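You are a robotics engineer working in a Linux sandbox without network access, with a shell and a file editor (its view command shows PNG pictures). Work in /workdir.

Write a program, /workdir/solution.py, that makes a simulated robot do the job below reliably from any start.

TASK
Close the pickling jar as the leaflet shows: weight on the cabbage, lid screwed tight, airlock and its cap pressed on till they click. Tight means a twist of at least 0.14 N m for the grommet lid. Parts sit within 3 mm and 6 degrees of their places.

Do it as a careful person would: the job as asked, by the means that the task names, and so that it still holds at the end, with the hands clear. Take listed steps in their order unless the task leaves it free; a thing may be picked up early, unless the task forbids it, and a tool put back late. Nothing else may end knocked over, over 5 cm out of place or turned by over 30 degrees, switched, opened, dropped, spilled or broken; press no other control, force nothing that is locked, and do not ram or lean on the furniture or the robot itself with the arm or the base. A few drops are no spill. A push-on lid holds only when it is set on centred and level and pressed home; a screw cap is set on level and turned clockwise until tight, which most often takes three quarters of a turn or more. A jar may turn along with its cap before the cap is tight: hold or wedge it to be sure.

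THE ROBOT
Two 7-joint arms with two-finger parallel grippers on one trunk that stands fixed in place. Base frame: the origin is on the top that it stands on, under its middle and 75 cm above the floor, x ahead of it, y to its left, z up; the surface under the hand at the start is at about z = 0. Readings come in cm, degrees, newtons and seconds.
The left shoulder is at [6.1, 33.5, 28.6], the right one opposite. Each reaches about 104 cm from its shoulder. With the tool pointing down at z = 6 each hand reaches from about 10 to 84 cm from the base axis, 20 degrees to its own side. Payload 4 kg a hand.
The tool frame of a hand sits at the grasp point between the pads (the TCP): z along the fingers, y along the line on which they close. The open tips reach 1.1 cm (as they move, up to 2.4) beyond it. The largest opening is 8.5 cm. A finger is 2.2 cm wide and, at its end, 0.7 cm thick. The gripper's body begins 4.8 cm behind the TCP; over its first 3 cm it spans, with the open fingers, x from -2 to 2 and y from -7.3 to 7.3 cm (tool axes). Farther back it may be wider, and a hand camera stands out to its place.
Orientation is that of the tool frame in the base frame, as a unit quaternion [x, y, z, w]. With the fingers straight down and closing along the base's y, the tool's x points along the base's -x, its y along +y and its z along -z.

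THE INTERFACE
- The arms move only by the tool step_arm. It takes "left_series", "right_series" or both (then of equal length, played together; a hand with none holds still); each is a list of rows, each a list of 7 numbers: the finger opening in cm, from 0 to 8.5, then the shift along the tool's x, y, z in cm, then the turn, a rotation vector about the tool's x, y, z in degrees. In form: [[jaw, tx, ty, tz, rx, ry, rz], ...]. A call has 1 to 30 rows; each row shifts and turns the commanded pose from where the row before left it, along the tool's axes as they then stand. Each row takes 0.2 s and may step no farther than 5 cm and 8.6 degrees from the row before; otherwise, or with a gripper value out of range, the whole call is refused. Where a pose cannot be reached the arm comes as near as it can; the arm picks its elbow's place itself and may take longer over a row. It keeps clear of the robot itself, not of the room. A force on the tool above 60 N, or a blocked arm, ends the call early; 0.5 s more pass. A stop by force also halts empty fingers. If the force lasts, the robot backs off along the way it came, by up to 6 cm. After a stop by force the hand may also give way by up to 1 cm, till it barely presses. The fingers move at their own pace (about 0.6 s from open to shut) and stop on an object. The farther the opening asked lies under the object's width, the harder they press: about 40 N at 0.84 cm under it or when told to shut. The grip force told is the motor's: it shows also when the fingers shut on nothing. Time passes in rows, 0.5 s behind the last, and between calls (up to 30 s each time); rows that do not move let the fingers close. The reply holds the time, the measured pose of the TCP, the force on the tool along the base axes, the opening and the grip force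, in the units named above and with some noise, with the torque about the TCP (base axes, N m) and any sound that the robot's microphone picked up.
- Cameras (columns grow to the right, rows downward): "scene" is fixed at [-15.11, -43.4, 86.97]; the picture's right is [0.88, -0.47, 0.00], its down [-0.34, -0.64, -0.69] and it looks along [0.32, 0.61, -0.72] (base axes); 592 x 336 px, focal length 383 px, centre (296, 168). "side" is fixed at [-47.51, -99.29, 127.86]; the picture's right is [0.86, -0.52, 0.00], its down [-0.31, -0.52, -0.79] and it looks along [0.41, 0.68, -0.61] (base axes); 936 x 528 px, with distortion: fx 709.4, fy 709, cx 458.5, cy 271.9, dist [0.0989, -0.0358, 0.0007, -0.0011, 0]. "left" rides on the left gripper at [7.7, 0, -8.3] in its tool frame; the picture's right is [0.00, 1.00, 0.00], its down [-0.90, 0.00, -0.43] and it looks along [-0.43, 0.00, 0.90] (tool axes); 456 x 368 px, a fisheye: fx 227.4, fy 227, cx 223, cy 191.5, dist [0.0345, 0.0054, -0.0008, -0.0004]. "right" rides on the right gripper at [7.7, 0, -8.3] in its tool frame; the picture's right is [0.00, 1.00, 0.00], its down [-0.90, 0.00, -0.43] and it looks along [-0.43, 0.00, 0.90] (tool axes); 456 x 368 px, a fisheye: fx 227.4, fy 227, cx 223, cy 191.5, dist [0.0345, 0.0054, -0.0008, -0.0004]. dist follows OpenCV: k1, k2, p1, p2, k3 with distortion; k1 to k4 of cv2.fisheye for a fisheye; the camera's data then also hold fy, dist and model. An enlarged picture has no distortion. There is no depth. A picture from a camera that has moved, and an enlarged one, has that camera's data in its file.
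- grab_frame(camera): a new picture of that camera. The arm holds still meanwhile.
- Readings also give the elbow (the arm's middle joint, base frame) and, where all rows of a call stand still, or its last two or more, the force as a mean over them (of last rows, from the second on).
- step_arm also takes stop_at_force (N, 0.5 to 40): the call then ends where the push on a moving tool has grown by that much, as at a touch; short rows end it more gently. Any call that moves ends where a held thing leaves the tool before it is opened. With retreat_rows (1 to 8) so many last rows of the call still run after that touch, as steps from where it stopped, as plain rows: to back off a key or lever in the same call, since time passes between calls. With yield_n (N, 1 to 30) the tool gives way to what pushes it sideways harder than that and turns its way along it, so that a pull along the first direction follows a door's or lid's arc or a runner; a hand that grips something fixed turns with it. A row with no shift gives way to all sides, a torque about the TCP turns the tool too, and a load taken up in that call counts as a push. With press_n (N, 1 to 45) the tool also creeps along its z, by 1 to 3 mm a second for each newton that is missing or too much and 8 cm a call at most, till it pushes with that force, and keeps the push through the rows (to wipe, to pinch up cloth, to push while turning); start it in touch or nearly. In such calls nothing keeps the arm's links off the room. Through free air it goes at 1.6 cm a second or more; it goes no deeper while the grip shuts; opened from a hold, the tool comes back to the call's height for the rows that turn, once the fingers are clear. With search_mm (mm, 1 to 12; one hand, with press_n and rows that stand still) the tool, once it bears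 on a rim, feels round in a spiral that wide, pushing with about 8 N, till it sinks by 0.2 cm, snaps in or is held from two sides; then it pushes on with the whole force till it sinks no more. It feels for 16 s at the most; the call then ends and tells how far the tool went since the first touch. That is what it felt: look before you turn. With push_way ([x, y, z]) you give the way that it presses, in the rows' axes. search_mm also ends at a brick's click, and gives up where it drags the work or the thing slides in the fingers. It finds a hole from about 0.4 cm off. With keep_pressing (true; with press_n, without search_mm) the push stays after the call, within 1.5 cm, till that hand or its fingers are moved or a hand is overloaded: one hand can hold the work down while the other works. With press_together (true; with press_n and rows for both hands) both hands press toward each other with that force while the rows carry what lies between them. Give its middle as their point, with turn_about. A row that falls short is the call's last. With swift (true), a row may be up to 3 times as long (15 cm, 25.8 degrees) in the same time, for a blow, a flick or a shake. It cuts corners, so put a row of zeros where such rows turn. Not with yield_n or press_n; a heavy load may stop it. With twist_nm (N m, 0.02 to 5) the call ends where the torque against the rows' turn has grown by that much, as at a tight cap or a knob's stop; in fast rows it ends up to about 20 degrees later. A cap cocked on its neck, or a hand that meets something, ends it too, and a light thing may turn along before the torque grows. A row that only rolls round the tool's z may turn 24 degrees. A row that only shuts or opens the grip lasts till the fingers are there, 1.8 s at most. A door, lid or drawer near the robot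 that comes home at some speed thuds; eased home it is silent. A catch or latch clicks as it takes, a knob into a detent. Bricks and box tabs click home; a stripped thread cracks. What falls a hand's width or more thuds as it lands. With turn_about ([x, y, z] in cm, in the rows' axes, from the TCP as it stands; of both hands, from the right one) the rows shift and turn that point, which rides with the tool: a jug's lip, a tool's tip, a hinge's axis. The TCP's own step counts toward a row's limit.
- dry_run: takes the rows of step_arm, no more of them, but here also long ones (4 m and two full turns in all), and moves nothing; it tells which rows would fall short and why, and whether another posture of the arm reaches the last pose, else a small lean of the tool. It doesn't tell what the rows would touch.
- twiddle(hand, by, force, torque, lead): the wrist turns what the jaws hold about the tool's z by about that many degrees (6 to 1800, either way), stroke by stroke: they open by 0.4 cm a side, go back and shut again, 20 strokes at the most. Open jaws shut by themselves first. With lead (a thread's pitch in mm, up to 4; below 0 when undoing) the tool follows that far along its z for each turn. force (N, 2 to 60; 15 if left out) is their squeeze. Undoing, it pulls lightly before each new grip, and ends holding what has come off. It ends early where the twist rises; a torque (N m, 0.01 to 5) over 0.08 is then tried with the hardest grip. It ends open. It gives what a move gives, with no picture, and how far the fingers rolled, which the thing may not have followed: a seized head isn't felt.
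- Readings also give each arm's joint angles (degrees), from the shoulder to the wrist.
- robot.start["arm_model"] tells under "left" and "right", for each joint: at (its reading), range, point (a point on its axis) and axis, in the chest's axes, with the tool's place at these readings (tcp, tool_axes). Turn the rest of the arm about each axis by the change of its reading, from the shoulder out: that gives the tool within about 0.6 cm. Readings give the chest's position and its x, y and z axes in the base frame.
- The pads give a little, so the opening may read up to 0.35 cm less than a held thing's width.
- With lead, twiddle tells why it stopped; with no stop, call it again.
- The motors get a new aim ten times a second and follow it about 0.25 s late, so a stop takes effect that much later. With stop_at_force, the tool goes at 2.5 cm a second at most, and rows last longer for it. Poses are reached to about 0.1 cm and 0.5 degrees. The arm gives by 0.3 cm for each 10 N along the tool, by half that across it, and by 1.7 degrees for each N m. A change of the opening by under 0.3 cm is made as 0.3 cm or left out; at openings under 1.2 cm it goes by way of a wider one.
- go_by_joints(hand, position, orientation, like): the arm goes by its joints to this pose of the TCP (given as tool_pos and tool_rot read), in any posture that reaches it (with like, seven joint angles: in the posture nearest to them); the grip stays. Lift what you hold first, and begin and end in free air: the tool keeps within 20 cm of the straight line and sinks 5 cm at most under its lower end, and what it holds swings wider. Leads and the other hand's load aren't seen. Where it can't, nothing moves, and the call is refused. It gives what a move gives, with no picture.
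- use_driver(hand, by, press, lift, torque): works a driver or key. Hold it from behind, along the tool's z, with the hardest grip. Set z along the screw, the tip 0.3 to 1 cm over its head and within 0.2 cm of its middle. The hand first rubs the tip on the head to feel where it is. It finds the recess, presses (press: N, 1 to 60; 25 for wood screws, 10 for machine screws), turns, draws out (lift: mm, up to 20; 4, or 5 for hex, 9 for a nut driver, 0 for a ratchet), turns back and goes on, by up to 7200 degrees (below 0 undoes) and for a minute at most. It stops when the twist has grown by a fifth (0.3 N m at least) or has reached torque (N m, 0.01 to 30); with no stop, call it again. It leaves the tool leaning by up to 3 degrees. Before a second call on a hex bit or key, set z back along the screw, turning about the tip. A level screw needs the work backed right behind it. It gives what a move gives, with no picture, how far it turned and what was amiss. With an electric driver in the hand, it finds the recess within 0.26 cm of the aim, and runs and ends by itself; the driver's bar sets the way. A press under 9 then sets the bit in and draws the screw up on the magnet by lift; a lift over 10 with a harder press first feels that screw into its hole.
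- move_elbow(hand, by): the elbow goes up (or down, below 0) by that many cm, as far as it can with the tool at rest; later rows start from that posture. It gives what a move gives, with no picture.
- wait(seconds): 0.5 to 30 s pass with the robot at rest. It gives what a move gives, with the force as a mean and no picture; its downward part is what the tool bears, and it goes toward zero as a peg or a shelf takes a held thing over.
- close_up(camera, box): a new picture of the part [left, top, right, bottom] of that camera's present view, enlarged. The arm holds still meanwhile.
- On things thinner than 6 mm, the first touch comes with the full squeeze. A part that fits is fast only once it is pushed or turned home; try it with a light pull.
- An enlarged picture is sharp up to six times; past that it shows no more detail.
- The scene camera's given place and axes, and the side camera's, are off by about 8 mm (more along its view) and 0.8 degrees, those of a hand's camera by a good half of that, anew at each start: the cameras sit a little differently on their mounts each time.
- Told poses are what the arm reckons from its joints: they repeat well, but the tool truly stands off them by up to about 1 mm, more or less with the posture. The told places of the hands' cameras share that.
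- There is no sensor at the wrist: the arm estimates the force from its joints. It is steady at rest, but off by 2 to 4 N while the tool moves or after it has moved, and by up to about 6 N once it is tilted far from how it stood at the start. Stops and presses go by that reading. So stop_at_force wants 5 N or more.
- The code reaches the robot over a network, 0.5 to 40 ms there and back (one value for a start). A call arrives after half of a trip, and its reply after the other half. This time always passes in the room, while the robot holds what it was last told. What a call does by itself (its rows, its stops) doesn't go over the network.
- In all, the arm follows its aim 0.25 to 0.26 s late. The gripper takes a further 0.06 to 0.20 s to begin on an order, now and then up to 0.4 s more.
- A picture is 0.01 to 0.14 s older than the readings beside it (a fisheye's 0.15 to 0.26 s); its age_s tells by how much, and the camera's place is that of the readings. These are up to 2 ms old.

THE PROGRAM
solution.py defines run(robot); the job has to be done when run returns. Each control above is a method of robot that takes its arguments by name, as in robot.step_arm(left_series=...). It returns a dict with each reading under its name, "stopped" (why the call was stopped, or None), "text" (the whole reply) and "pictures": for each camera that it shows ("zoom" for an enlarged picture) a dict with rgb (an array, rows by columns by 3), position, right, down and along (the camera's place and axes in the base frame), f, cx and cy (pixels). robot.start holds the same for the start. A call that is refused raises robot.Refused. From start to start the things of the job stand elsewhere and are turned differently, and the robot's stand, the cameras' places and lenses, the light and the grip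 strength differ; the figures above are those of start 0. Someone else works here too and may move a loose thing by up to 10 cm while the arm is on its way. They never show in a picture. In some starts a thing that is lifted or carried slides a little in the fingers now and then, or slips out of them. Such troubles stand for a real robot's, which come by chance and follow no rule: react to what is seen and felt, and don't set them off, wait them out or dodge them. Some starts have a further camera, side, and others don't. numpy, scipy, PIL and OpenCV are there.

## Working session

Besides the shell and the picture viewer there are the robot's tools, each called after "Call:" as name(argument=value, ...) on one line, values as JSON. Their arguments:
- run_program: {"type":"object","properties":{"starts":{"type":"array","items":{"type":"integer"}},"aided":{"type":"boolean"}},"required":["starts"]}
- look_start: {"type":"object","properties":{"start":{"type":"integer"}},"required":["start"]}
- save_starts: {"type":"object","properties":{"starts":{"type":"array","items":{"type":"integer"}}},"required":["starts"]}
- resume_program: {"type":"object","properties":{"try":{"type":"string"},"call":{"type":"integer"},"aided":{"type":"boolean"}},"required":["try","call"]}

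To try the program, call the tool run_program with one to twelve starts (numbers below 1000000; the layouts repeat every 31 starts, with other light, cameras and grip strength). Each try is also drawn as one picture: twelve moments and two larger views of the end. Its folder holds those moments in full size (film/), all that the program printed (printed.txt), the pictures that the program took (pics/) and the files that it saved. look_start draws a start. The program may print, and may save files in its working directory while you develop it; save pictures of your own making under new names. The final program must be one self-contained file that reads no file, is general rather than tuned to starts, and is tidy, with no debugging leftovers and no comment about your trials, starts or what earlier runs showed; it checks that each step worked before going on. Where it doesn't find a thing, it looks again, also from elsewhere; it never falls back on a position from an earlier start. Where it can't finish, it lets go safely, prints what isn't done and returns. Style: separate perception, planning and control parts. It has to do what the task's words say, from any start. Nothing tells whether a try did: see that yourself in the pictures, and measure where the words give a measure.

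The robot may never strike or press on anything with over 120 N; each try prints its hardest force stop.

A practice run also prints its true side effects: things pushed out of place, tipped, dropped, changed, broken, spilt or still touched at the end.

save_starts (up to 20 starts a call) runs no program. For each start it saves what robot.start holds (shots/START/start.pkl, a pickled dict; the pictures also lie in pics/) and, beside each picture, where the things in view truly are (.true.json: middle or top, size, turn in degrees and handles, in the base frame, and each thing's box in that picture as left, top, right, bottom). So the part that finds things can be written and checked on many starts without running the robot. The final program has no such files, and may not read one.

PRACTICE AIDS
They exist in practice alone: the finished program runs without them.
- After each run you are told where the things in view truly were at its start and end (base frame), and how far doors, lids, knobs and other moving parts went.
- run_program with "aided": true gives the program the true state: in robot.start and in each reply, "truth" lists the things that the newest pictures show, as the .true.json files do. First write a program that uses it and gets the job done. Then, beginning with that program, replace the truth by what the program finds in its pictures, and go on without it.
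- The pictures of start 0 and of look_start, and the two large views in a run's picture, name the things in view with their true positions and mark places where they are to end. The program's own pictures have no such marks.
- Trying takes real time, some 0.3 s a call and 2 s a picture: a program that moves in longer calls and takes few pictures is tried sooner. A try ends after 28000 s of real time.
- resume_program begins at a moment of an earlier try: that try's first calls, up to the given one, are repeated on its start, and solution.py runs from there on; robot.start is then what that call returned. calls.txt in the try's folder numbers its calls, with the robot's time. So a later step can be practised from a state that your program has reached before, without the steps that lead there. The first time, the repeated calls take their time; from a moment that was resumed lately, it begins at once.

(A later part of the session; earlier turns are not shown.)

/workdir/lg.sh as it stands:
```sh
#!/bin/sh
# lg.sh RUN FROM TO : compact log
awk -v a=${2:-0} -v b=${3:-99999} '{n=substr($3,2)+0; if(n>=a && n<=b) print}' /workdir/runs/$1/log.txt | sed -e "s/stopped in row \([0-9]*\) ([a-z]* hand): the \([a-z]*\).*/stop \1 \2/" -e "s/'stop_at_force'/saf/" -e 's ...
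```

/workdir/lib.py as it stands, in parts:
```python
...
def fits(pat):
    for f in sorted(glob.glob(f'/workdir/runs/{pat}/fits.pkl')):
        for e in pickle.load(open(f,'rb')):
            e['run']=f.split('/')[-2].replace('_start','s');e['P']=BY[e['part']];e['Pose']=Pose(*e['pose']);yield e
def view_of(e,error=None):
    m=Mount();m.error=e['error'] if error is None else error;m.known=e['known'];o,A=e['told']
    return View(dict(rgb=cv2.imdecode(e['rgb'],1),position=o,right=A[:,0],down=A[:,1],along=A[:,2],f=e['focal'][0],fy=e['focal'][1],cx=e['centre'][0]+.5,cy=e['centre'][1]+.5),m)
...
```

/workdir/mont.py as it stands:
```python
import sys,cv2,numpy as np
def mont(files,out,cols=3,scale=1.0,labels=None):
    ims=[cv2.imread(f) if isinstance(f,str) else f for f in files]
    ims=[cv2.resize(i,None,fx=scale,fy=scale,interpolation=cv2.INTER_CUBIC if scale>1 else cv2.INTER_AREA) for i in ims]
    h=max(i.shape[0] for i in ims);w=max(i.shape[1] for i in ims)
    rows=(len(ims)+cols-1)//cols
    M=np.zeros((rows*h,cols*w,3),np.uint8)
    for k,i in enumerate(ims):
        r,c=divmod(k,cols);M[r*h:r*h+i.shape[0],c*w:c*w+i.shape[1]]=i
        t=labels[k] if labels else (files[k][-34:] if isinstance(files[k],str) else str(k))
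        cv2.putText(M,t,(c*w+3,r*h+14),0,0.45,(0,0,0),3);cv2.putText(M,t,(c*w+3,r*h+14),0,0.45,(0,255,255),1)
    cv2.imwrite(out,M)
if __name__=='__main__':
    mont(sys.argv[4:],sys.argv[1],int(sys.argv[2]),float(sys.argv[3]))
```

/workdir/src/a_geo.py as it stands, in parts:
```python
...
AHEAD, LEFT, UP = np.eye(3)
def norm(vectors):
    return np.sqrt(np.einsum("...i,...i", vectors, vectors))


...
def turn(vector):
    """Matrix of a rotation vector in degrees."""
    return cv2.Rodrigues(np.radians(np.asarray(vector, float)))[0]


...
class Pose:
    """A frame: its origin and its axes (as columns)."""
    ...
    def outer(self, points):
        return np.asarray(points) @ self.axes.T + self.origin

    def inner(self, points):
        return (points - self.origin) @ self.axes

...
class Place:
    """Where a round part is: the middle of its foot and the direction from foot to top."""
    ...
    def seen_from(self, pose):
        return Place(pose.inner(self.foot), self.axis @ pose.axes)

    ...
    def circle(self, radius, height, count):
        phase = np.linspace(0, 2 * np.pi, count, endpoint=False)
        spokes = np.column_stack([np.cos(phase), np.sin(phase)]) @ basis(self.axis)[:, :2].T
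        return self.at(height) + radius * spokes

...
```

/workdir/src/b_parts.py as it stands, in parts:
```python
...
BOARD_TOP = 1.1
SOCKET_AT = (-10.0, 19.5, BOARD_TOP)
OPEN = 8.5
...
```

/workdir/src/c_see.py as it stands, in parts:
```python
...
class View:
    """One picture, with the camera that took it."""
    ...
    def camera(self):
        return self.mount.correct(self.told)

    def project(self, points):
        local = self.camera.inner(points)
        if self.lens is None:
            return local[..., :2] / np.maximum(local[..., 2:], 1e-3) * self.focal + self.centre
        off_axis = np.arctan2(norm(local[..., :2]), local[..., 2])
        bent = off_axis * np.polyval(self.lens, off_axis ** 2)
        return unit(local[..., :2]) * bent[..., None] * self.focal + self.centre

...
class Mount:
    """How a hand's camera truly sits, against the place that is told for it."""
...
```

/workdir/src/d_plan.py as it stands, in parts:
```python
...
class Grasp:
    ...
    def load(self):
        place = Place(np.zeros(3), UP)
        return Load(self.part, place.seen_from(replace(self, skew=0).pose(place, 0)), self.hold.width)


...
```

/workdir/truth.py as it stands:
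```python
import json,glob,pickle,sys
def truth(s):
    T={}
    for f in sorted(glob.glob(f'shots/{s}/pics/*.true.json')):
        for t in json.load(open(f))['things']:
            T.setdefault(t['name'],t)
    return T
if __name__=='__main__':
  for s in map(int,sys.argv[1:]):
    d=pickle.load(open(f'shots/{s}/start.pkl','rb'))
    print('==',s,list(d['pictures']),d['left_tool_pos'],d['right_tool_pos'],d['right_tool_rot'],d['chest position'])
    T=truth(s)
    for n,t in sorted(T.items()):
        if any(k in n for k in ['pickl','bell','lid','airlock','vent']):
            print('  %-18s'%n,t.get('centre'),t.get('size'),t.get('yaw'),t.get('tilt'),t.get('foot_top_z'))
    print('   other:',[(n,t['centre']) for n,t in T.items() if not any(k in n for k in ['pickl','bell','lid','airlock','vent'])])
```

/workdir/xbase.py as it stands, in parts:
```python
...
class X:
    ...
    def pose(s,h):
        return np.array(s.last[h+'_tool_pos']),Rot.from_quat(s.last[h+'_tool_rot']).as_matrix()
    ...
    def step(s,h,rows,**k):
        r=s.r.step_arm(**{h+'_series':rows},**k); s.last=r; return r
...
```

```bash
cd /workdir && cat > t8.py <<'E'
from lib import *
seen={}
for e in fits('020*'):
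    seen[e['run']]=e['board']
for k,(o,A) in seen.items():
    n=k.split('s')[-1]
    print(k,o,np.degrees(np.arctan2(A[1,0],A[0,0])))
    os.system(f"python3 truth.py {n} 2>/dev/null| grep board")
E
python3 t8.py; cat dview.py; cat t3.py; ls shots
```

```text
  pickling board     [30.1, -31.0, 2.1] [52.0, 27.0, 4.1] -89.0 0 [0.0, 4.1]
  pickling board     [25.5, 3.0, 2.1] [52.0, 27.0, 4.1] -90.0 0 [0.0, 4.1]
  pickling board     [30.2, -31.3, 2.1] [52.0, 27.0, 4.1] -90.0 0 [0.0, 4.1]
   other: [('bean jug', [52.0, -62.1, 4.3]), ('nutcracker lever', [45.8, 25.0, 19.6]), ('masa ball', [55.1, -5.1, 3.3]), ('pastry dough', [62.0, 9.0, 3.3]), ('pastry board', [62.0, 5.0, 0.8])]
  pickling board     [25.5, -2.0, 2.1] [52.0, 27.0, 4.1] -90.0 0 [0.0, 4.1]
   other: [('nutcracker lever', [40.8, 55.0, 19.6]), ('masa ball', [50.1, 24.9, 3.3]), ('bean jug', [47.0, -32.1, 4.3]), ('pastry dough', [57.1, 39.0, 3.3]), ('pastry board', [57.0, 35.0, 0.8])]
   other: [('bean jug', [47.0, -67.1, 4.3]), ('masa ball', [50.1, -10.1, 3.3]), ('pastry dough', [57.0, 4.0, 3.3]), ('nutcracker lever', [40.8, 20.0, 19.6]), ('pastry board', [57.0, 0.0, 0.8]), ('butter churn crank', [72.0, 23.1, 23.7]), ('rolling pin', [74.0, 1.0, 2.8]), ('scrap cup', [55.0, 19.5, 3.0])]
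020s1 [ 30.25 -31.25   0.  ] 1.0
020s3 [25.5  3.   0. ] 0.5
020s48 [ 26.25 -37.5    0.  ] 0.5
020s5 [ 30.25 -31.25   0.  ] 0.0
020s8 [25.5 -2.   0. ] 0.5
020s9 [ 25.75 -37.     0.  ] 0.0
import pickle,sys,glob,cv2,re
from mont import mont
def load(pat):
    for f in sorted(glob.glob(f'runs/{pat}/data.pkl')):
        d=pickle.load(open(f,'rb'));d['name']=f.split('/')[1].replace('_start','s')
        for e in d['log']: e['pic']['rgb']=cv2.imdecode(e['pic']['rgb'],1)
        yield d
if __name__=='__main__':
    ims=[];lab=[]
    for d in load(sys.argv[1]):
        for e in d['log']:
            if re.search(sys.argv[2],e['tag']): ims.append(e['pic']['rgb'][...,::-1]);lab.append(d['name']+' '+e['tag'])
    mont(ims,'v/a.png',int(sys.argv[3]),float(sys.argv[4]),lab)
from lib import *
CAL={}
for d in load('01[67]*'):
    T=d['truth'];m=Mount();S=[];c=np.array(T['grommet lid']['centre']);q=[]
    for e in d['log']:
        if e['tag']=='near grommet lid':
            v=View(e['pic'],m);f=Fitter(v,LID,nothing).best([Guess(Place(c-1.8*UP,UP),np.eye(3),(3,3,3),(.7,.7,1))],1.5)
            S.append((v.told,v.camera.inner(LID.middle(f.place))));q.append(f.quality)
    w=m.calibrate(S,2.9);CAL[d['name']]=m.error
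    E=np.array([m.correct(t).outer(s)-c for t,s in S])
    t0=time.time();B=[find_board(View(e['pic'],m)) for e in d['log'] if e['tag']=='survey'];sc,b=max(B,key=lambda x:x[0]);t1=time.time()-t0
    bench=Bench();bench.board=b;ranks=[]
    for p in PARTS:
        c=np.array(T[NAMES[p]]['centre']);e=min([e for e in d['log'] if e['tag']=='survey'],key=lambda e:abs(e['pic']['position'][1]-c[1]))
        P=find_blobs(View(e['pic'],m),bench,p,6);dd=norm((P-c)[:,:2]) if len(P) else np.array([99]);ranks.append('%d/%.1f'%(dd.argmin(),dd.min()))
    print(d['name'],'q%.2f'%min(q),m.error,'worst %.2f'%w,E.mean(0),'board',np.array([x[0] for x in B]),b.origin[:2]-T['pickling board']['centre'][:2],'%.1f'%np.degrees(np.arcsin(b.axes[1,0])),'%.1fs'%t1,*ranks)
pickle.dump(CAL,open('cal.pkl','wb'))
0
1
10
11
12
13
14
15
16
17
18
19
2
3
4
5
6
7
8
9
```

```bash
cd /workdir && cat > t8.py <<'E'
from lib import *
def back(v,px,z):
    r=v.camera.axes@np.array([*((np.array(px)-v.centre)/v.focal),1.]);o=v.camera.origin
    return o+r*(z-o[2])/r[2]
ims=[];lab=[]
for e in fits('020*'):
    if e['run']=='020s3' and e['n']==224:
        v=view_of(e);b=Pose(*e['board'])
        for px in[(331,201),(300,201),(362,201)]: print(back(v,px,4.1),b.inner(back(v,px,4.1)))
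CAL=pickle.load(open('cal.pkl','rb'))
for d in load('01[67]*'):
    T=d['truth'];m=Mount();m.error=CAL[d['name']];bt=T['pickling board']
    B=Pose(np.array([*bt['centre'][:2],0]),turn((bt['yaw']+90)*UP)) if 'yaw' in bt else print(bt)
    s=B.outer(SOCKET_AT)
    e=min([e for e in d['log'] if e['tag']=='survey'],key=lambda e:norm(np.array(e['pic']['position'])[:2]-s[:2]))
    v=View(e['pic'],m)
    g=np.stack(np.broadcast_arrays(s[0]-np.linspace(-6,6,200)[:,None],s[1]-np.linspace(-6,6,200),4.1),-1)
    im=cv2.remap(v.rgb,v.project(g).astype(np.float32),None,cv2.INTER_CUBIC).clip(0,255).astype(np.uint8)[...,::-1].copy()
    cv2.circle(im,(100,100),int(1.15/12*200),(0,255,0),1);ims.append(im);lab.append(d['name'])
mont(ims,'v/a.png',5,1,lab)
E
python3 t8.py
```

```text
[15.52 21.53  4.1 ] [-9.82 18.62  4.1 ]
[14.42 21.21  4.1 ] [-10.92  18.3    4.1 ]
[16.62 21.86  4.1 ] [-8.71 18.94  4.1 ]
```

View /workdir/v/a.png

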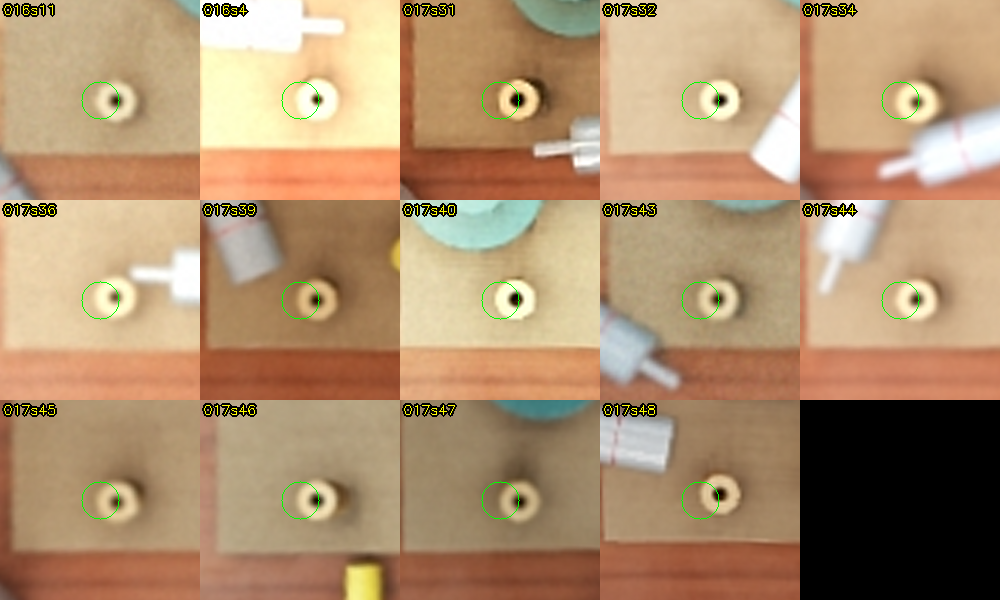

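```bash
cd /workdir && sed -i 's/SOCKET_AT = (-10.0, 19.5/SOCKET_AT = (-10.0, 18.5/' src/b_parts.py && sed -n 74,84p runs/020_start8/calls.txt | cut -c1-400; cat > t8.py <<'E'
from lib import *
for e in fits('020_start[89]'):
    if e['tag']=='held' and e['n']<160:
        P=e['Pose'];pl=Place(*e['fit'][:2]).seen_from(P);l=e['load']
        print(e['run'],e['n'],e['part'],P.origin,'z',P.axes[:,2]*57.3,'x',P.axes[:,0],'| fit',pl.foot,pl.axis*57.3,'was',l[1],l[2]*57.3)
E
python3 t8.py; ./lg.sh 020_start9 60 130 200
```

```text
74 111.4 s step_arm
75 112.4 s wait
76 112.5 s close_up
77 113.9 s step_arm
78 114.9 s wait
79 114.9 s close_up
80 115.8 s step_arm
81 117.3 s step_arm
82 118.4 s step_arm
83 120.1 s step_arm
84 122.0 s go_by_joints
020s8 71 weight [ 28.05 -23.85  37.91] z [ -4.92   0.22 -57.09] x [-1.   -0.    0.09] | fit [-0.25  0.01  4.52] [  5.84  -0.09 -57.  ] was [-0.24  0.    4.38] [  4.99   0.   -57.08]
020s8 79 weight [22.32 -2.97 20.48] z [ -5.84  -0.02 -57.  ] x [-0.99 -0.01  0.1 ] | fit [-0.28  0.01  4.52] [  6.98  -0.02 -56.87] was [-0.25  0.01  4.52] [  5.84  -0.09 -57.  ]
020s8 91 weight [22.18 -2.97 20.45] z [ -6.75  -0.34 -56.9 ] x [-0.99  0.    0.12] | fit [0.36 0.02 4.46] [  5.15  -0.38 -57.07] was [-0.28  0.01  4.52] [  6.98  -0.02 -56.87]
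020s8 94 weight [22.7  -3.02 20.36] z [ -5.72  -0.46 -57.01] x [-1.   0.   0.1] | fit [0.37 0.01 4.47] [  5.01  -0.26 -57.08] was [0.36 0.02 4.46] [  5.15  -0.38 -57.07]
020s8 106 weight [22.77 -3.07 20.3 ] z [ -5.04  -0.22 -57.08] x [-1.    0.    0.09] | fit [0.11 0.01 4.28] [  9.77  -0.31 -56.46] was [0.37 0.01 4.47] [  5.01  -0.26 -57.08]
020s8 109 weight [22.77 -2.9  20.19] z [ -9.71  -0.37 -56.47] x [-0.99 -0.01  0.17] | fit [0.68 0.01 4.35] [-17.3   -0.31 -54.63] was [0.11 0.01 4.28] [  9.77  -0.31 -56.46]
020s8 112 weight [21.26 -3.04 20.25] z [ 17.22  -0.36 -54.65] x [-0.95  0.   -0.3 ] | fit [0.66 0.01 4.34] [-17.37  -0.23 -54.6 ] was [0.68 0.01 4.35] [-17.3   -0.31 -54.63]
020s8 131 lid [33.43 17.17 37.7 ] z [ -0.2   0.3 -57.3] x [-0.87 -0.5   0.  ] | fit [-0.12  0.02  4.25] [  0.64  -0.18 -57.3 ] was [0.  0.  4.2] [  0.    0.  -57.3]
020s8 139 lid [21.84 -2.98 20.47] z [ -0.8    0.11 -57.29] x [-1.   -0.    0.01] | fit [-0.02  0.03  4.56] [ -0.71  -0.02 -57.3 ] was [-0.12  0.02  4.25] [  0.64  -0.18 -57.3 ]
020s8 142 lid [21.89 -3.03 20.46] z [  0.57   0.11 -57.3 ] x [-1.    0.01 -0.01] | fit [0.01 0.01 4.55] [ -1.94   0.07 -57.27] was [-0.02  0.03  4.56] [ -0.71  -0.02 -57.3 ]
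020s8 154 lid [21.87 -3.2  20.47] z [  2.06   0.11 -57.26] x [-1.    0.   -0.04] | fit [ 0.89 -0.02  4.29] [-21.34   0.88 -53.17] was [0.01 0.01 4.55] [ -1.94   0.07 -57.27]
020s8 157 lid [21.14 -3.29 20.26] z [ 21.37   0.67 -53.16] x [-0.93  0.   -0.37] | fit [ 0.86 -0.03  4.27] [-21.38   0.88 -53.16] was [ 0.89 -0.02  4.29] [-21.34   0.88 -53.17]
020s9 71 weight [ 32.16 -56.21  37.92] z [ -9.77   2.78 -56.39] x [-0.95  0.25  0.18] | fit [-0.5  -0.02  4.5 ] [ 11.49   0.23 -56.13] was [-0.49  0.    4.43] [  9.95   0.   -56.43]
020s9 79 weight [ 22.5  -38.09  20.43] z [-11.63  -0.1  -56.11] x [-0.98  0.    0.2 ] | fit [-0.54 -0.02  4.53] [ 12.55   0.18 -55.91] was [-0.5  -0.02  4.5 ] [ 11.49   0.23 -56.13]
020s9 91 weight [ 22.39 -37.86  20.44] z [-11.88  -4.08 -55.91] x [-0.92 -0.34  0.22] | fit [0.34 0.02 4.48] [  4.09  -0.5  -57.15] was [-0.54 -0.02  4.53] [ 12.55   0.18 -55.91]
020s9 94 weight [ 22.55 -37.64  20.44] z [ -3.73  -1.92 -57.15] x [-0.94 -0.33  0.07] | fit [-0.03 -0.02  4.29] [ 17.18  -0.1  -54.66] was [0.34 0.02 4.48] [  4.09  -0.5  -57.15]
020s9 97 weight [ 23.1  -37.45  19.99] z [-15.89  -5.8  -54.75] x [-0.9  -0.33  0.3 ] | fit [0.37 0.01 4.47] [  2.59  -0.62 -57.24] was [-0.03 -0.02  4.29] [ 17.18  -0.1  -54.66]
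020s9 127 weight [ 24.11 -57.34  37.9 ] z [ -9.68   2.54 -56.42] x [-0.95  0.25  0.17] | fit [-0.59 -0.02  4.43] [ 12.72   0.2  -55.87] was [-0.49  0.    4.43] [  9.95   0.   -56.43]
020s9 135 weight [ 22.32 -37.8   20.36] z [-12.06  -4.36 -55.85] x [-0.91 -0.34  0.22] | fit [-0.6  -0.04  4.46] [ 13.24   0.34 -55.75] was [-0.59 -0.02  4.43] [ 12.72   0.2  -55.87]
020s9 147 weight [ 22.2  -37.73  20.35] z [-12.4   -4.4  -55.77] x [-0.91 -0.34  0.23] | fit [-0.18 -0.03  4.4 ] [ 15.68   0.22 -55.11] was [-0.6  -0.04  4.46] [ 13.24   0.34 -55.75]
020s9 150 weight [ 22.81 -37.45  20.23] z [-14.7   -4.92 -55.16] x [-0.9  -0.33  0.27] | fit [-0.13 -0.02  4.37] [ 16.42   0.09 -54.9 ] was [-0.18 -0.03  4.4 ] [ 15.68   0.22 -55.11]
 128.2 132 #64 fit see weight q1.00 s0.87 [ 31.77 -56.09 1.09] t0.0 err [-0.03 0.01 -0.01] tilt 0.0/0 r [-35, 27, 4, 111, 3, 51, -158]
 132.2 136 #66 step 13 {saf: 6.0} [32.05, -56.13, 5.47] F [-1.4, 0.8, 0.1] T -0.02 w 3.75 
 133.6 138 #67 grip right weight 1.76 [ 32.04 -56.12 5.55]
 138.0 145 #71 fit held weight q0.90 s0.72 [ 31.86 -56.14 33.41] t1.4 err [-0.08 0.07 -0.09] tilt 1.4/0 r [-35, 12, 4, 81, 3, 97, -156]
 143.5 153 #76 fit see jar q0.89 s0.58 [ 22.06 -38.08 1.11] t0.2 err [ 0.04 -0.06 0.01] tilt 0.2/0 r [-22, 16, -2, 118, 5, 57, -163]
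 146.0 158 #79 fit held weight q1.00 s0.83 [ 22.1 -38.12 15.88] t1.0 err [-0.13 -0.01 -0.12] tilt 1.0/1 r [-17, -1, -4, 130, 3, 62, -169]
 148.7 164 #81 step 17 {saf: 6.0} [22.87, -38.13, 19.03] F [0.6, 1.1, -0.3] T -0.04 w 1.76 ['stop 5 force
 149.7 166 #82 step 14 {saf: 6.0} [22.86, -38.14, 19.07] F [0.4, 0.2, 0.6] T -0.04 w 1.76 ['stop 2 force
 149.7 166 #82 TROUBLE the weight caught on the way in
 156.6 176 #88 fit see jar q0.84 s0.55 [ 21.94 -37.92 1.12] t0.2 err [ 0.03 -0.01 0.02] tilt 0.2/0 r [-8, 17, 2, 118, 7, 57, -155]
 159.3 182 #91 fit held weight q0.96 s0.63 [ 21.15 -38.28 16.14] t8.6 err [-0.39 -0.11 -0.08] tilt 8.6/28 r [-6, -2, 1, 131, 6, 62, -156]
 161.7 186 #94 fit held weight q0.87 s0.60 [ 22.3 -37.79 16.16] t13.3 err [-0.49 -0.12 0.01] tilt 13.3/20 r [-8, -8, 3, 136, 4, 56, -152]
 164.0 190 #97 fit held weight q0.85 s0.68 [ 21.53 -38.01 15.83] t14.6 err [-0.34 -0.18 -0.03] tilt 14.6/33 r [-5, 3, -2, 129, 8, 64, -161]
 169.1 198 #99 step 16 {saf: 6.0} [22.36, -37.59, 15.49] F [-1.4, 0.0, 0.2] T -0.02 w 1.71 ['stop 16 force
 170.1 200 #100 step 3 {saf: 6.0} [22.4, -37.6, 15.48] F [0.0, 0.1, -0.5] T -0.01 w 1.71 ['stop 2 force
 170.1 200 #100 TROUBLE the weight caught on the way in
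 180.0 216 #105 step 12 {saf: 6.0} [24.33, -57.25, 6.28] F [-2.6, -0.6, 1.3] T 0.11 w 1.71 ['stop 9 force
 181.1 218 #106 step 6 {saf: 6.0} [24.32, -57.29, 6.27] F [-0.7, -1.5, -0.1] T 0.08 w 1.71 ['stop 3 force
 184.3 224 #108 pickups weight deliveries 3s [('right', 1.8, 10, 0, 3.3), ('right', 1.8, 10, 0, 3.4), ('right', 1.8, -10, 0, 3.6)]
 192.6 232 #114 fit see weight q1.00 s0.87 [ 23.89 -57.25 1.09] t0.1 err [-0.01 0.05 -0.01] tilt 0.1/0 r [-46, 21, 2, 120, 6, 47, -152]
 192.6 232 #114 TROUBLE the weight is not quite where it was seen
 194.6 236 #115 pickups weight deliveries 2s [('right', 1.8, 10, 0, 3.3), ('right', 1.8, 10, 0, 3.3), ('right', 1.8, 10, 0, 3.6)]
 201.2 243 #120 fit see weight q1.00 s0.88 [ 23.89 -57.28 1.09] t0.1 err [-0.02 0.02 -0.01] tilt 0.1/0 r [-44, 23, 4, 120, 6, 46, -152]
 205.4 247 #122 step 13 {saf: 6.0} [24.09, -57.42, 5.47] F [0.5, 1.2, 0.1] T -0.08 w 3.84 
 206.7 249 #123 grip right weight 1.79 [ 24.1 -57.42 5.48]
 211.3 257 #127 fit held weight q0.98 s0.79 [ 23.92 -57.32 33.44] t2.8 err [-0.06 0.01 -0.06] tilt 2.8/0 r [-43, 4, 6, 90, 5, 94, -146]
```

```bash
cd /workdir && cat xbase.py | head -70; cp solution.py solution_dev020.py
```

```text
import numpy as np, cv2, pickle
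from scipy.spatial.transform import Rotation as Rot
np.set_printoptions(precision=2,suppress=True,linewidth=160)
def rotv(v): return Rot.from_rotvec(np.radians(v)).as_matrix()
DOWN=np.diag([-1.,1,-1])
def ori(yaw,tilt=0):
    return rotv([0,0,yaw])@DOWN@rotv([0,tilt,0])
class X:
    def __init__(s,robot):
        s.r=robot; s.last=robot.start; s.jaw={'left':8.5,'right':8.5}; s.log=[]
    def pose(s,h):
        return np.array(s.last[h+'_tool_pos']),Rot.from_quat(s.last[h+'_tool_rot']).as_matrix()
    def rows(s,h,p,R,step=4.,turn=8.,frm=None):
        p0,R0=frm or s.pose(h)
        rv=np.degrees(Rot.from_matrix(R0.T@R).as_rotvec())
        n=int(max(1,np.ceil(np.linalg.norm(p-p0)/step),np.ceil(np.linalg.norm(rv)/turn)))
        out=[]
        for i in range(n):
            Ri=R0@rotv(rv*i/n)
            out.append([s.jaw[h]]+list(map(float,Ri.T@(p-p0)/n))+list(map(float,rv/n)))
        return out
    def step(s,h,rows,**k):
        r=s.r.step_arm(**{h+'_series':rows},**k); s.last=r; return r
    def go(s,h,p,R,step=4.,turn=8.,quiet=False,**k):
        p=np.array(p,float)
        rows=s.rows(h,p,R,step,turn)
        for i in range(0,len(rows),30):
            r=s.step(h,rows[i:i+30],**k)
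            if r['stopped']: break
        q,Q=s.pose(h)
        if not quiet: print('go',h,p,'err',q-p,np.degrees(Rot.from_matrix(R.T@Q).as_rotvec()),r['stopped'],r[h+'_joint angles'],'F',r[h+'_wrist_force'],s.extra(r))
        return r
    def extra(s,r):
        return [l for l in r['text'].split('\n') if not l.startswith(('left_','right_','chest','clock','left joints','right joints'))]
    def grip(s,h,w):
        s.jaw[h]=w; r=s.step(h,[[w,0,0,0,0,0,0]]*2); print('grip',w,r[h+'_gripper_width'],r[h+'_finger_force'],s.extra(r)); return r
    def shot(s,h,tag=''):
        r=s.r.grab_frame(camera=h); pic=r['pictures'][h]
        s.log.append(dict(tag=tag,cam=h,pic=pic,state={k:v for k,v in s.last.items() if k not in('pictures','text')},truth=r.get('truth'))); return pic
    def zoom(s,h,box,tag=''):
        r=s.r.close_up(camera=h,box=[int(b) for b in box]); pic=r['pictures']['zoom']
        s.log.append(dict(tag=tag,cam=h,pic=pic,state={k:v for k,v in s.last.items() if k not in('pictures','text')},truth=r.get('truth'))); return pic
    def zoom_at(s,h,P,rad,tag=''):
        if h in('left','right'):
            p,R=s.pose(h); c=p+R@np.array([7.7,0,-8.3]); A=R@np.array([[0,1,0],[-.9026,0,-.4305],[-.4305,0,.9026]]).T
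            k=s.r.start['pictures'][h]; v=A.T@(np.array(P)-c); d=np.linalg.norm(v); th=np.arccos(v[2]/d)
            rr=th*(1+k['dist'][0]*th**2+k['dist'][1]*th**4)/max(1e-9,np.hypot(v[0],v[1]))
            u,w=k['cx']+k['f']*rr*v[0],k['cy']+k['f']*rr*v[1]
        else:
            k=s.r.start['pictures'][h]; v=np.array([k['right'],k['down'],k['along']])@(np.array(P)-k['position']); d=v[2]
            u,w=k['cx']+k['f']*v[0]/d,k['cy']+k['f']*v[1]/d
        hh=k['f']*rad/d; H,W=k['rgb'].shape[:2]
        return s.zoom(h,[max(0,u-hh),max(0,w-hh),min(W,u+hh),min(H,w+hh)],tag)
    def save(s): pickle.dump(s.log,open('log.pkl','wb'))
    def truth(s,r=None):
        return {t['name']:t for t in (r or s.r.start).get('truth',[])}
    def jump(s,h,p,R):
        k=Kin(s.r.start,h); q=best(k,p,R)
        if q is None: print('NO IK',h,p); return None
        try:
            r=s.r.go_by_joints(hand=h,position=[float(a) for a in p],orientation=[float(a) for a in Rot.from_matrix(R).as_quat()],like=[float(a) for a in q])
        except s.r.Refused as e:
            print('refused',h,p,q,e); return None
        t=s.last['clock']; s.last=r; a,A=s.pose(h)
        print('jump',h,np.array(p),'err',a-p,np.degrees(Rot.from_matrix(R.T@A).as_rotvec()),'dq',np.array(r[h+'_joint angles'])-q,q.round(),'dt %.1f'%(r['clock']-t),(r["stopped"] or "")[:60],[e[:260] for e in s.extra(r) if e!=r["stopped"]])
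        return r
    def view(s,h,P,dist,az,el):
        """camera looks at P from azimuth az, elevation el; fingers point away below"""
        a=-np.array([np.cos(np.radians(el))*np.cos(np.radians(az)),np.cos(np.radians(el))*np.sin(np.radians(az)),np.sin(np.radians(el))])
        R=ori(az+180,-(90-el)+25.5) if el>=0 else None
```

```bash
cd /workdir && cat > e2.py <<'E'
def run(robot):
    x=X(robot);h='right';x.jaw[h]=0.8
    def tr(tag):
        r=robot.grab_frame(camera='right');T=x.truth(r);w,j=T['pickle weight'],T['pickling jar']
        p,R=x.pose(h)
        print(tag,'tcp',p,'z',R[:,2]*57.3,'F',x.last[h+'_wrist_force'],'T',x.last[h+'_torque'],'w-j',np.subtract(w['centre'],j['centre']),w.get('tilt'),'jar',j['centre'],'w-tcp',w['centre']-p)
    x.last=robot.wait(seconds=.5);tr('start')
    def rel(d,n=1,**k):
        p,R=x.pose(h);x.step(h,[[x.jaw[h],*map(float,R.T@np.array(d)/n),0,0,0]]*n,**k)
    for i in range(7):
        rel([0,0,-.15]);tr('down')
    rel([0,0,1.05],3);tr('up')
E
cat xbase.py e2.py > solution.py
```

```text
(no output)
```

Call:
resume_program(try="020_start8", call=80, aided=true)

```text
start 8: the program ran to its end; ended at 123 s after 18 calls; force stops 0; side effects: pk weight is still touched; picture: runs/021_start8/film.png
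truly, at the start (base frame, cm): pickling jar middle [22.0, -3.0, 7.8], turned -90.0 degrees; pickle weight middle [27.9, -23.9, 2.9], turned -32.0 degrees; float bell middle [18.3, 10.9, 3.7], turned -101.0 degrees; grommet lid middle [33.4, 17.4, 2.9], turned 32.0 degrees; airlock cup middle [20.9, 22.0, 2.8], turned -157.0 degrees; vent cap middle [10.9, -23.5, 1.7], turned 68.0 degrees; pickling leaflet middle [50.5, -2.0, 13.3], turned -90.0 degrees; pickling board middle [25.5, -2.0, 2.1], turned -90.0 degrees; nutcracker lever middle [40.8, 55.0, 19.6], turned to -95.0 degrees (shut -95.0, open 0.0); masa ball middle [50.1, 24.9, 3.3]; masa ball middle [59.1, 23.9, 3.3]; bean jug middle [47.0, -32.1, 4.3], turned -90.0 degrees; pastry dough middle [57.1, 39.0, 3.3]; pastry board middle [57.0, 35.0, 0.8], turned 180.0 degrees
truly, at the end (base frame, cm): pickling jar middle [18.5, -4.8, 9.4], turned -89.0 degrees; pickle weight middle [21.8, -2.9, 16.9], turned -43.0 degrees; float bell middle [18.3, 10.9, 3.7], turned -101.0 degrees; grommet lid middle [33.4, 17.4, 2.9], turned 32.0 degrees; airlock cup middle [20.9, 22.0, 2.8], turned -157.0 degrees; vent cap middle [10.8, -23.5, 1.7], turned 68.0 degrees; pickling board middle [25.5, -2.0, 2.1], turned -90.0 degrees; pickling leaflet middle [50.5, -2.0, 13.3], turned -90.0 degrees; cherry stoner plunger middle [27.0, 74.0, 18.7], slid to -0.0 (shut 0.0, open 3.4); nutcracker lever middle [40.8, 55.0, 19.6], turned to -95.0 degrees (shut -95.0, open 0.0); bean jug middle [47.0, -32.1, 4.3], turned -90.0 degrees; masa ball middle [50.1, 24.9, 3.3]
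truly, parts that move: nutcracker lever turns from -95 (shut) to 0 (open) degrees: -95 at the start, -95 to -95 on the way, -95 at the end; cherry stoner plunger slides from 0 (shut) to 34 (open) mm: -0 at the start, -0 to -0 on the way, -0 at the end
start tcp [22.4  -2.84 19.69] z [ -7.09  -0.11 -56.86] F [-0.2, 0.8, 5.6] T [-0.08, -0.03, 0.27] w-j [3.7 2.1 7.7] 15 jar [18.4, -4.9, 9.4] w-tcp [-0.3   0.04 -2.59]
down tcp [22.43 -2.84 19.52] z [ -7.09  -0.23 -56.86] F [1.4, -0.2, 3.8] T [0.0, 0.19, 0.37] w-j [3.8 2.1 7.5] 19 jar [18.3, -4.9, 9.4] w-tcp [-0.33  0.04 -2.62]
down tcp [22.35 -2.92 19.34] z [ -7.09  -0.23 -56.86] F [2.5, -1.5, 4.9] T [0.11, 0.24, 0.21] w-j [3.8 2.  7.4] 23 jar [18.2, -4.9, 9.4] w-tcp [-0.35  0.02 -2.54]
down tcp [22.37 -2.95 19.21] z [ -7.09  -0.23 -56.86] F [2.3, -1.8, 4.2] T [0.17, 0.08, 0.16] w-j [3.7 2.  7.3] 25 jar [18.2, -4.9, 9.4] w-tcp [-0.47  0.05 -2.51]
down tcp [22.47 -2.9  19.12] z [ -6.98  -0.23 -56.87] F [1.9, -2.0, 7.2] T [0.21, -0.05, 0.01] w-j [3.8 2.  7.2] 27 jar [18.2, -4.9, 9.4] w-tcp [-0.47  0.   -2.52]
down tcp [22.48 -2.86 19.11] z [ -6.86  -0.23 -56.89] F [1.5, -1.2, 9.3] T [0.14, -0.2, 0.08] w-j [3.8 2.  7.2] 27 jar [18.2, -4.9, 9.4] w-tcp [-0.48 -0.04 -2.51]
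down tcp [22.61 -2.83 19.01] z [ -6.75  -0.23 -56.9 ] F [2.3, 0.9, 11.2] T [-0.19, -0.29, 0.18] w-j [3.9 2.1 7.1] 28 jar [18.3, -4.9, 9.4] w-tcp [-0.41  0.03 -2.51]
down tcp [22.57 -2.8  18.91] z [ -6.86  -0.23 -56.89] F [2.5, -1.7, 10.2] T [0.27, -0.24, 0.05] w-j [4. 2. 7.] 34 jar [18.1, -4.8, 9.4] w-tcp [-0.47  0.   -2.51]
up tcp [22.29 -2.94 19.4 ] z [ -6.98   0.   -56.87] F [0.6, 0.0, -3.9] T [0.38, -0.12, 0.01] w-j [3.3 1.9 7.5] 38 jar [18.5, -4.8, 9.4] w-tcp [-0.49  0.04 -2.5 ]
```

View /workdir/runs/021_start8/film.png

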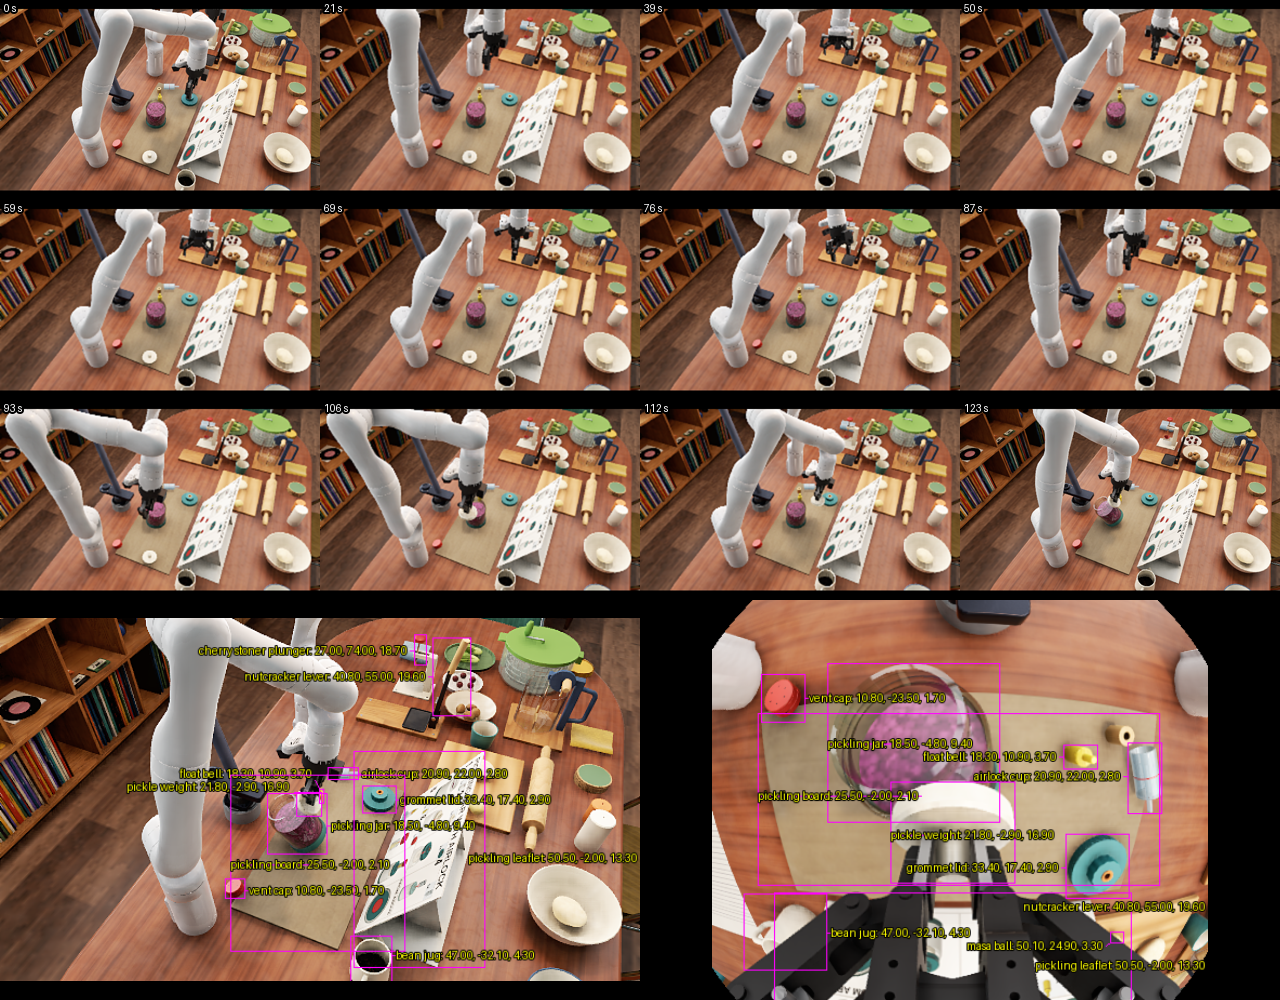

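```bash
cd /workdir && cat runs/021_start8/calls.txt | sed -n '60,84p' | paste - <(sed -n '60,84p' runs/020_start8/calls.txt); head -3 runs/021_start8/calls.txt
```

```text
60 93.5 s go_by_joints	60 93.5 s go_by_joints
61 93.5 s dry_run	61 93.5 s dry_run
62 95.8 s step_arm	62 95.8 s step_arm
63 96.8 s wait	63 96.8 s wait
64 96.9 s close_up	64 96.9 s close_up
65 97.7 s step_arm	65 97.7 s step_arm
66 100.6 s step_arm	66 100.6 s step_arm
67 102.0 s step_arm	67 102.0 s step_arm
68 103.3 s step_arm	68 103.3 s step_arm
69 105.2 s step_arm	69 105.2 s step_arm
70 106.2 s wait	70 106.2 s wait
71 106.2 s close_up	71 106.2 s close_up
72 109.3 s go_by_joints	72 109.3 s go_by_joints
73 109.3 s dry_run	73 109.3 s dry_run
74 111.4 s step_arm	74 111.4 s step_arm
75 112.4 s wait	75 112.4 s wait
76 112.5 s close_up	76 112.5 s close_up
77 113.9 s step_arm	77 113.9 s step_arm
78 114.9 s wait	78 114.9 s wait
79 114.9 s close_up	79 114.9 s close_up
80 115.8 s step_arm	80 115.8 s step_arm
81 116.9 s wait	81 117.3 s step_arm
82 116.9 s grab_frame	82 118.4 s step_arm
83 117.6 s step_arm	83 120.1 s step_arm
84 117.7 s grab_frame	84 122.0 s go_by_joints
1 0.8 s step_arm
2 14.3 s go_by_joints
3 15.4 s step_arm
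```

```bash
cd /workdir && python3 mont.py v/a.png 3 0.8 runs/020_start8/fit076* runs/020_start8/fit079* runs/020_start8/fit139* runs/020_start8/fit142* runs/020_start9/fit079* runs/020_start9/fit135*; cat > t8.py <<'E'
from lib import *
for e in fits('020*'):
    if e['part']=='jar' and e['load']:
        P=e['Pose'];l=e['load'];print(e['run'],e['n'],l[0],'load foot rel jar',P.outer(l[1])-e['fit'][0])
E
python3 t8.py
```

```text
020s1 82 weight load foot rel jar [ 7.01 -4.3  13.14]
020s1 109 lid load foot rel jar [ 4.95 -9.24 13.3 ]
020s3 125 weight load foot rel jar [ 2.97 -7.84 12.96]
020s3 172 lid load foot rel jar [-5.03 -9.02 13.24]
020s48 91 weight load foot rel jar [-1.63  7.   13.78]
020s48 125 lid load foot rel jar [-5.72 -6.76 18.99]
020s5 85 weight load foot rel jar [ -1.96 -14.53  14.86]
020s5 112 lid load foot rel jar [-5.34 -8.85 13.28]
020s8 76 weight load foot rel jar [ 8.71  6.33 12.21]
020s8 88 weight load foot rel jar [ 9.04  6.64 12.03]
020s8 103 weight load foot rel jar [ 8.09  6.54 12.4 ]
020s8 136 lid load foot rel jar [ 8.36  6.61 13.16]
020s8 151 lid load foot rel jar [ 7.84 -6.24 13.27]
020s9 76 weight load foot rel jar [ 9.44 -6.47 11.21]
020s9 88 weight load foot rel jar [11.42 -3.13 11.02]
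020s9 132 weight load foot rel jar [11.31 -2.84 11.08]
020s9 144 weight load foot rel jar [11.5  -2.94 10.97]
```

View /workdir/v/a.png

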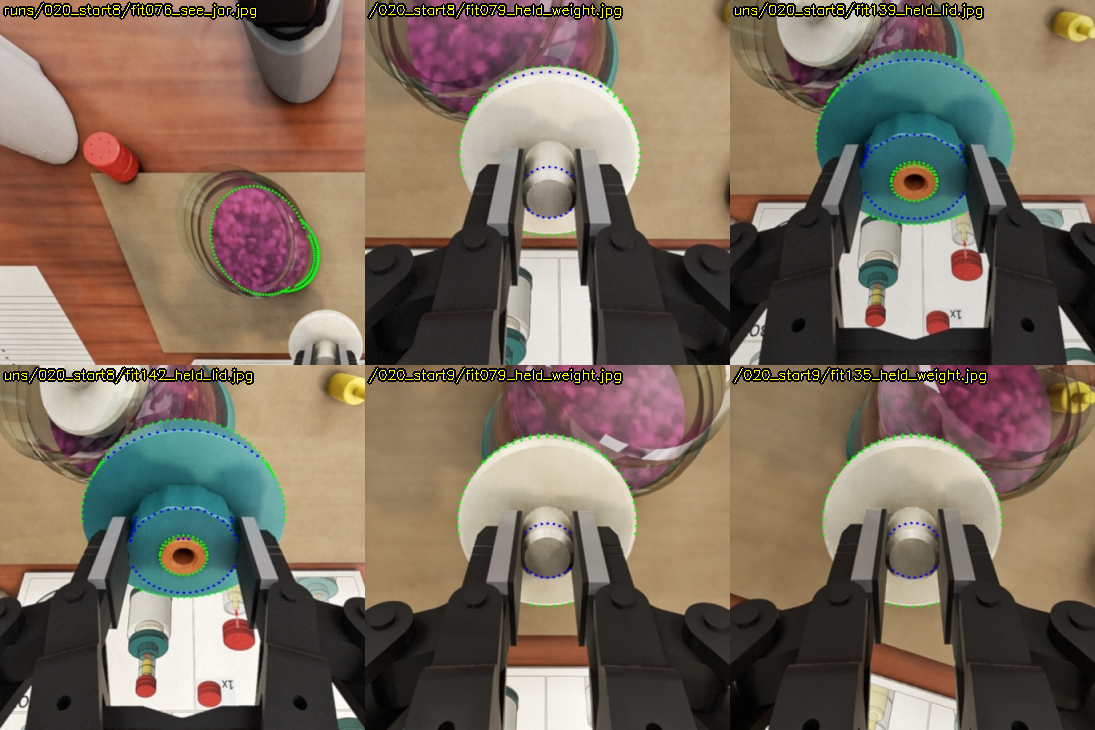

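```bash
cd /workdir
cat t2.py; for n in 11 13 14 16; do python3 truth.py $n | grep -v "other\|leaflet"; done; python3 dview.py '01[67]_start[14][1457]' '^survey' 4 0.7
```

```text
from lib import *
PL=pickle.load(open('places.pkl','rb'));st=pickle.load(open('shots/0/start.pkl','rb'))
for d in load('01[67]*'):
    if len(sys.argv)>1 and d['name'].split('s')[1] not in sys.argv[1:]: continue
    b=Bench();b.board=Pose(np.array([*d['truth']['pickling board']['centre'][:2],0]),np.eye(3))
    b.places={p:Place(*PL[d['name']][n]) for p,n in NAMES.items()};b.places[JAR]=Place(np.array([*b.places[JAR].foot[:2],1.1]),UP)
    arms=[(Arm(st,'right'),0),(Arm(st,'left'),1.5)];P=Planner(b);out=[]
    for p in(WEIGHT,LID,CUP,BELL,CAP):
        t=time.time();r=P.pickups(arms,p,P.deliveries,1);tag=''
        if not r: tag='RELOC';r=P.pickups(arms,p,lambda a,l:[x[1] for x in P.set_downs(a,l)],1)
        if r:
            g,ro=r[0];out.append('%s %s%s t%d%s%s c%.1f %.0fs'%(p.name[-4:],tag,ro.arm.side[0],g.tilt,'*' if g.hold.cost else '','k%d'%g.skew if g.skew else '',ro.cost,time.time()-t))
        else: out.append(p.name+' NONE %.0fs'%(time.time()-t))
        b.places[p]=b.places[JAR].raised(p.seat)
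        if p is LID:
            r=P.strokes(arms,1); out.append('stroke %s t%d %d c%.1f'%(r[0][2].arm.side[0],r[0][0].tilt,r[0][1],r[0][2].cost) if r else 'NOSTROKE')
    print(d['name'],' | '.join(out),flush=True)
== 11 ['scene', 'right', 'left', 'side'] [54.3, -2.55, 29.4] [38.52, -54.05, 30.85] [0.0, 1.0, 0.0, 0.0] [-0.02, -0.0, 28.6]
  airlock cup        [15.4, -5.2, 1.7] [3.5, 3.5, 8.8] -143.0 91 [-0.1, 3.5]
  float bell         [13.9, -30.3, 1.0] [2.1, 2.1, 5.2] -91.0 89 [-0.5, 2.5]
  grommet lid        [29.8, -20.6, 2.9] [8.9, 8.9, 3.6] 123.0 0 [1.1, 4.7]
  pickle weight      [30.6, -49.4, 2.9] [6.6, 6.6, 3.6] -53.0 0 [1.1, 4.7]
  pickling board     [30.5, -32.0, 2.1] [52.0, 27.0, 4.1] -90.0 0 [0.0, 4.1]
  pickling jar       [27.0, -33.0, 7.8] [10.2, 10.2, 13.4] -90.0 0 [1.1, 14.5]
  vent cap           [16.0, -50.8, 1.8] [4.3, 4.3, 2.0] 54.0 23 [-0.3, 3.9]
== 13 ['scene', 'right', 'left', 'side'] [32.2, 19.54, 38.28] [36.79, -7.79, 38.49] [0.001, 1.0, 0.0, 0.001] [0.02, 0.0, 28.58]
  airlock cup        [19.9, 20.8, 2.8] [3.5, 3.5, 8.8] -21.0 91 [1.0, 4.6]
  float bell         [8.7, -4.2, 1.0] [2.1, 2.1, 5.2] 90.0 90 [-0.2, 2.3]
  grommet lid        [28.7, 14.4, 2.9] [8.9, 8.9, 3.6] 89.0 0 [1.1, 4.7]
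  pickle weight      [31.2, -19.7, 2.9] [6.6, 6.6, 3.6] -164.0 0 [1.1, 4.7]
  pickling board     [25.5, -2.0, 2.1] [52.0, 27.0, 4.1] -90.0 0 [0.0, 4.1]
  pickling jar       [22.0, -3.0, 7.8] [10.2, 10.2, 13.4] -90.0 0 [1.1, 14.5]
  vent cap           [12.5, 5.2, 2.1] [4.3, 4.3, 2.0] 12.0 0 [1.1, 3.1]
== 14 ['scene', 'right', 'left', 'side'] [45.82, 29.27, 37.77] [45.27, -8.01, 33.28] [0.001, 1.0, 0.0, 0.0] [-0.0, 0.0, 28.59]
  airlock cup        [12.7, 2.8, 2.8] [3.5, 3.5, 8.8] 80.0 91 [1.0, 4.6]
  float bell         [9.3, 10.3, 1.0] [2.1, 2.1, 5.2] 84.0 89 [-0.5, 2.5]
  grommet lid        [34.8, 12.5, 2.9] [8.9, 8.9, 3.6] 94.0 0 [1.1, 4.7]
  pickle weight      [32.0, -18.2, 2.9] [6.6, 6.6, 3.6] -88.0 0 [1.1, 4.7]
  pickling board     [25.5, 3.0, 2.1] [52.0, 27.0, 4.1] -90.0 0 [0.0, 4.1]
  pickling jar       [22.0, 2.0, 7.8] [10.2, 10.2, 13.4] -90.0 0 [1.1, 14.5]
  vent cap           [12.4, -7.5, 2.1] [4.3, 4.3, 2.0] 166.0 0 [1.1, 3.1]
== 16 ['scene', 'right', 'left', 'side'] [45.95, 2.35, 37.47] [40.86, -35.84, 30.98] [0.001, 1.0, 0.001, 0.0] [0.0, -0.01, 28.57]
  airlock cup        [27.5, 25.7, 1.8] [3.5, 3.5, 8.8] -81.0 90 [-0.7, 4.2]
  float bell         [8.6, -23.3, 1.0] [2.1, 2.1, 5.2] -90.0 89 [-0.5, 2.5]
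  grommet lid        [24.9, 6.3, 2.9] [8.9, 8.9, 3.6] -168.0 0 [1.1, 4.7]
  pickle weight      [32.1, -25.3, 2.9] [6.6, 6.6, 3.6] 144.0 0 [1.1, 4.7]
  pickling board     [25.6, -10.6, 2.1] [52.0, 27.0, 4.1] -90.0 0 [0.0, 4.1]
  pickling jar       [22.1, -11.7, 7.8] [10.2, 10.2, 13.4] -90.0 0 [1.1, 14.5]
  vent cap           [18.6, -30.9, 2.1] [4.3, 4.3, 2.0] -21.0 0 [1.1, 3.1]
```

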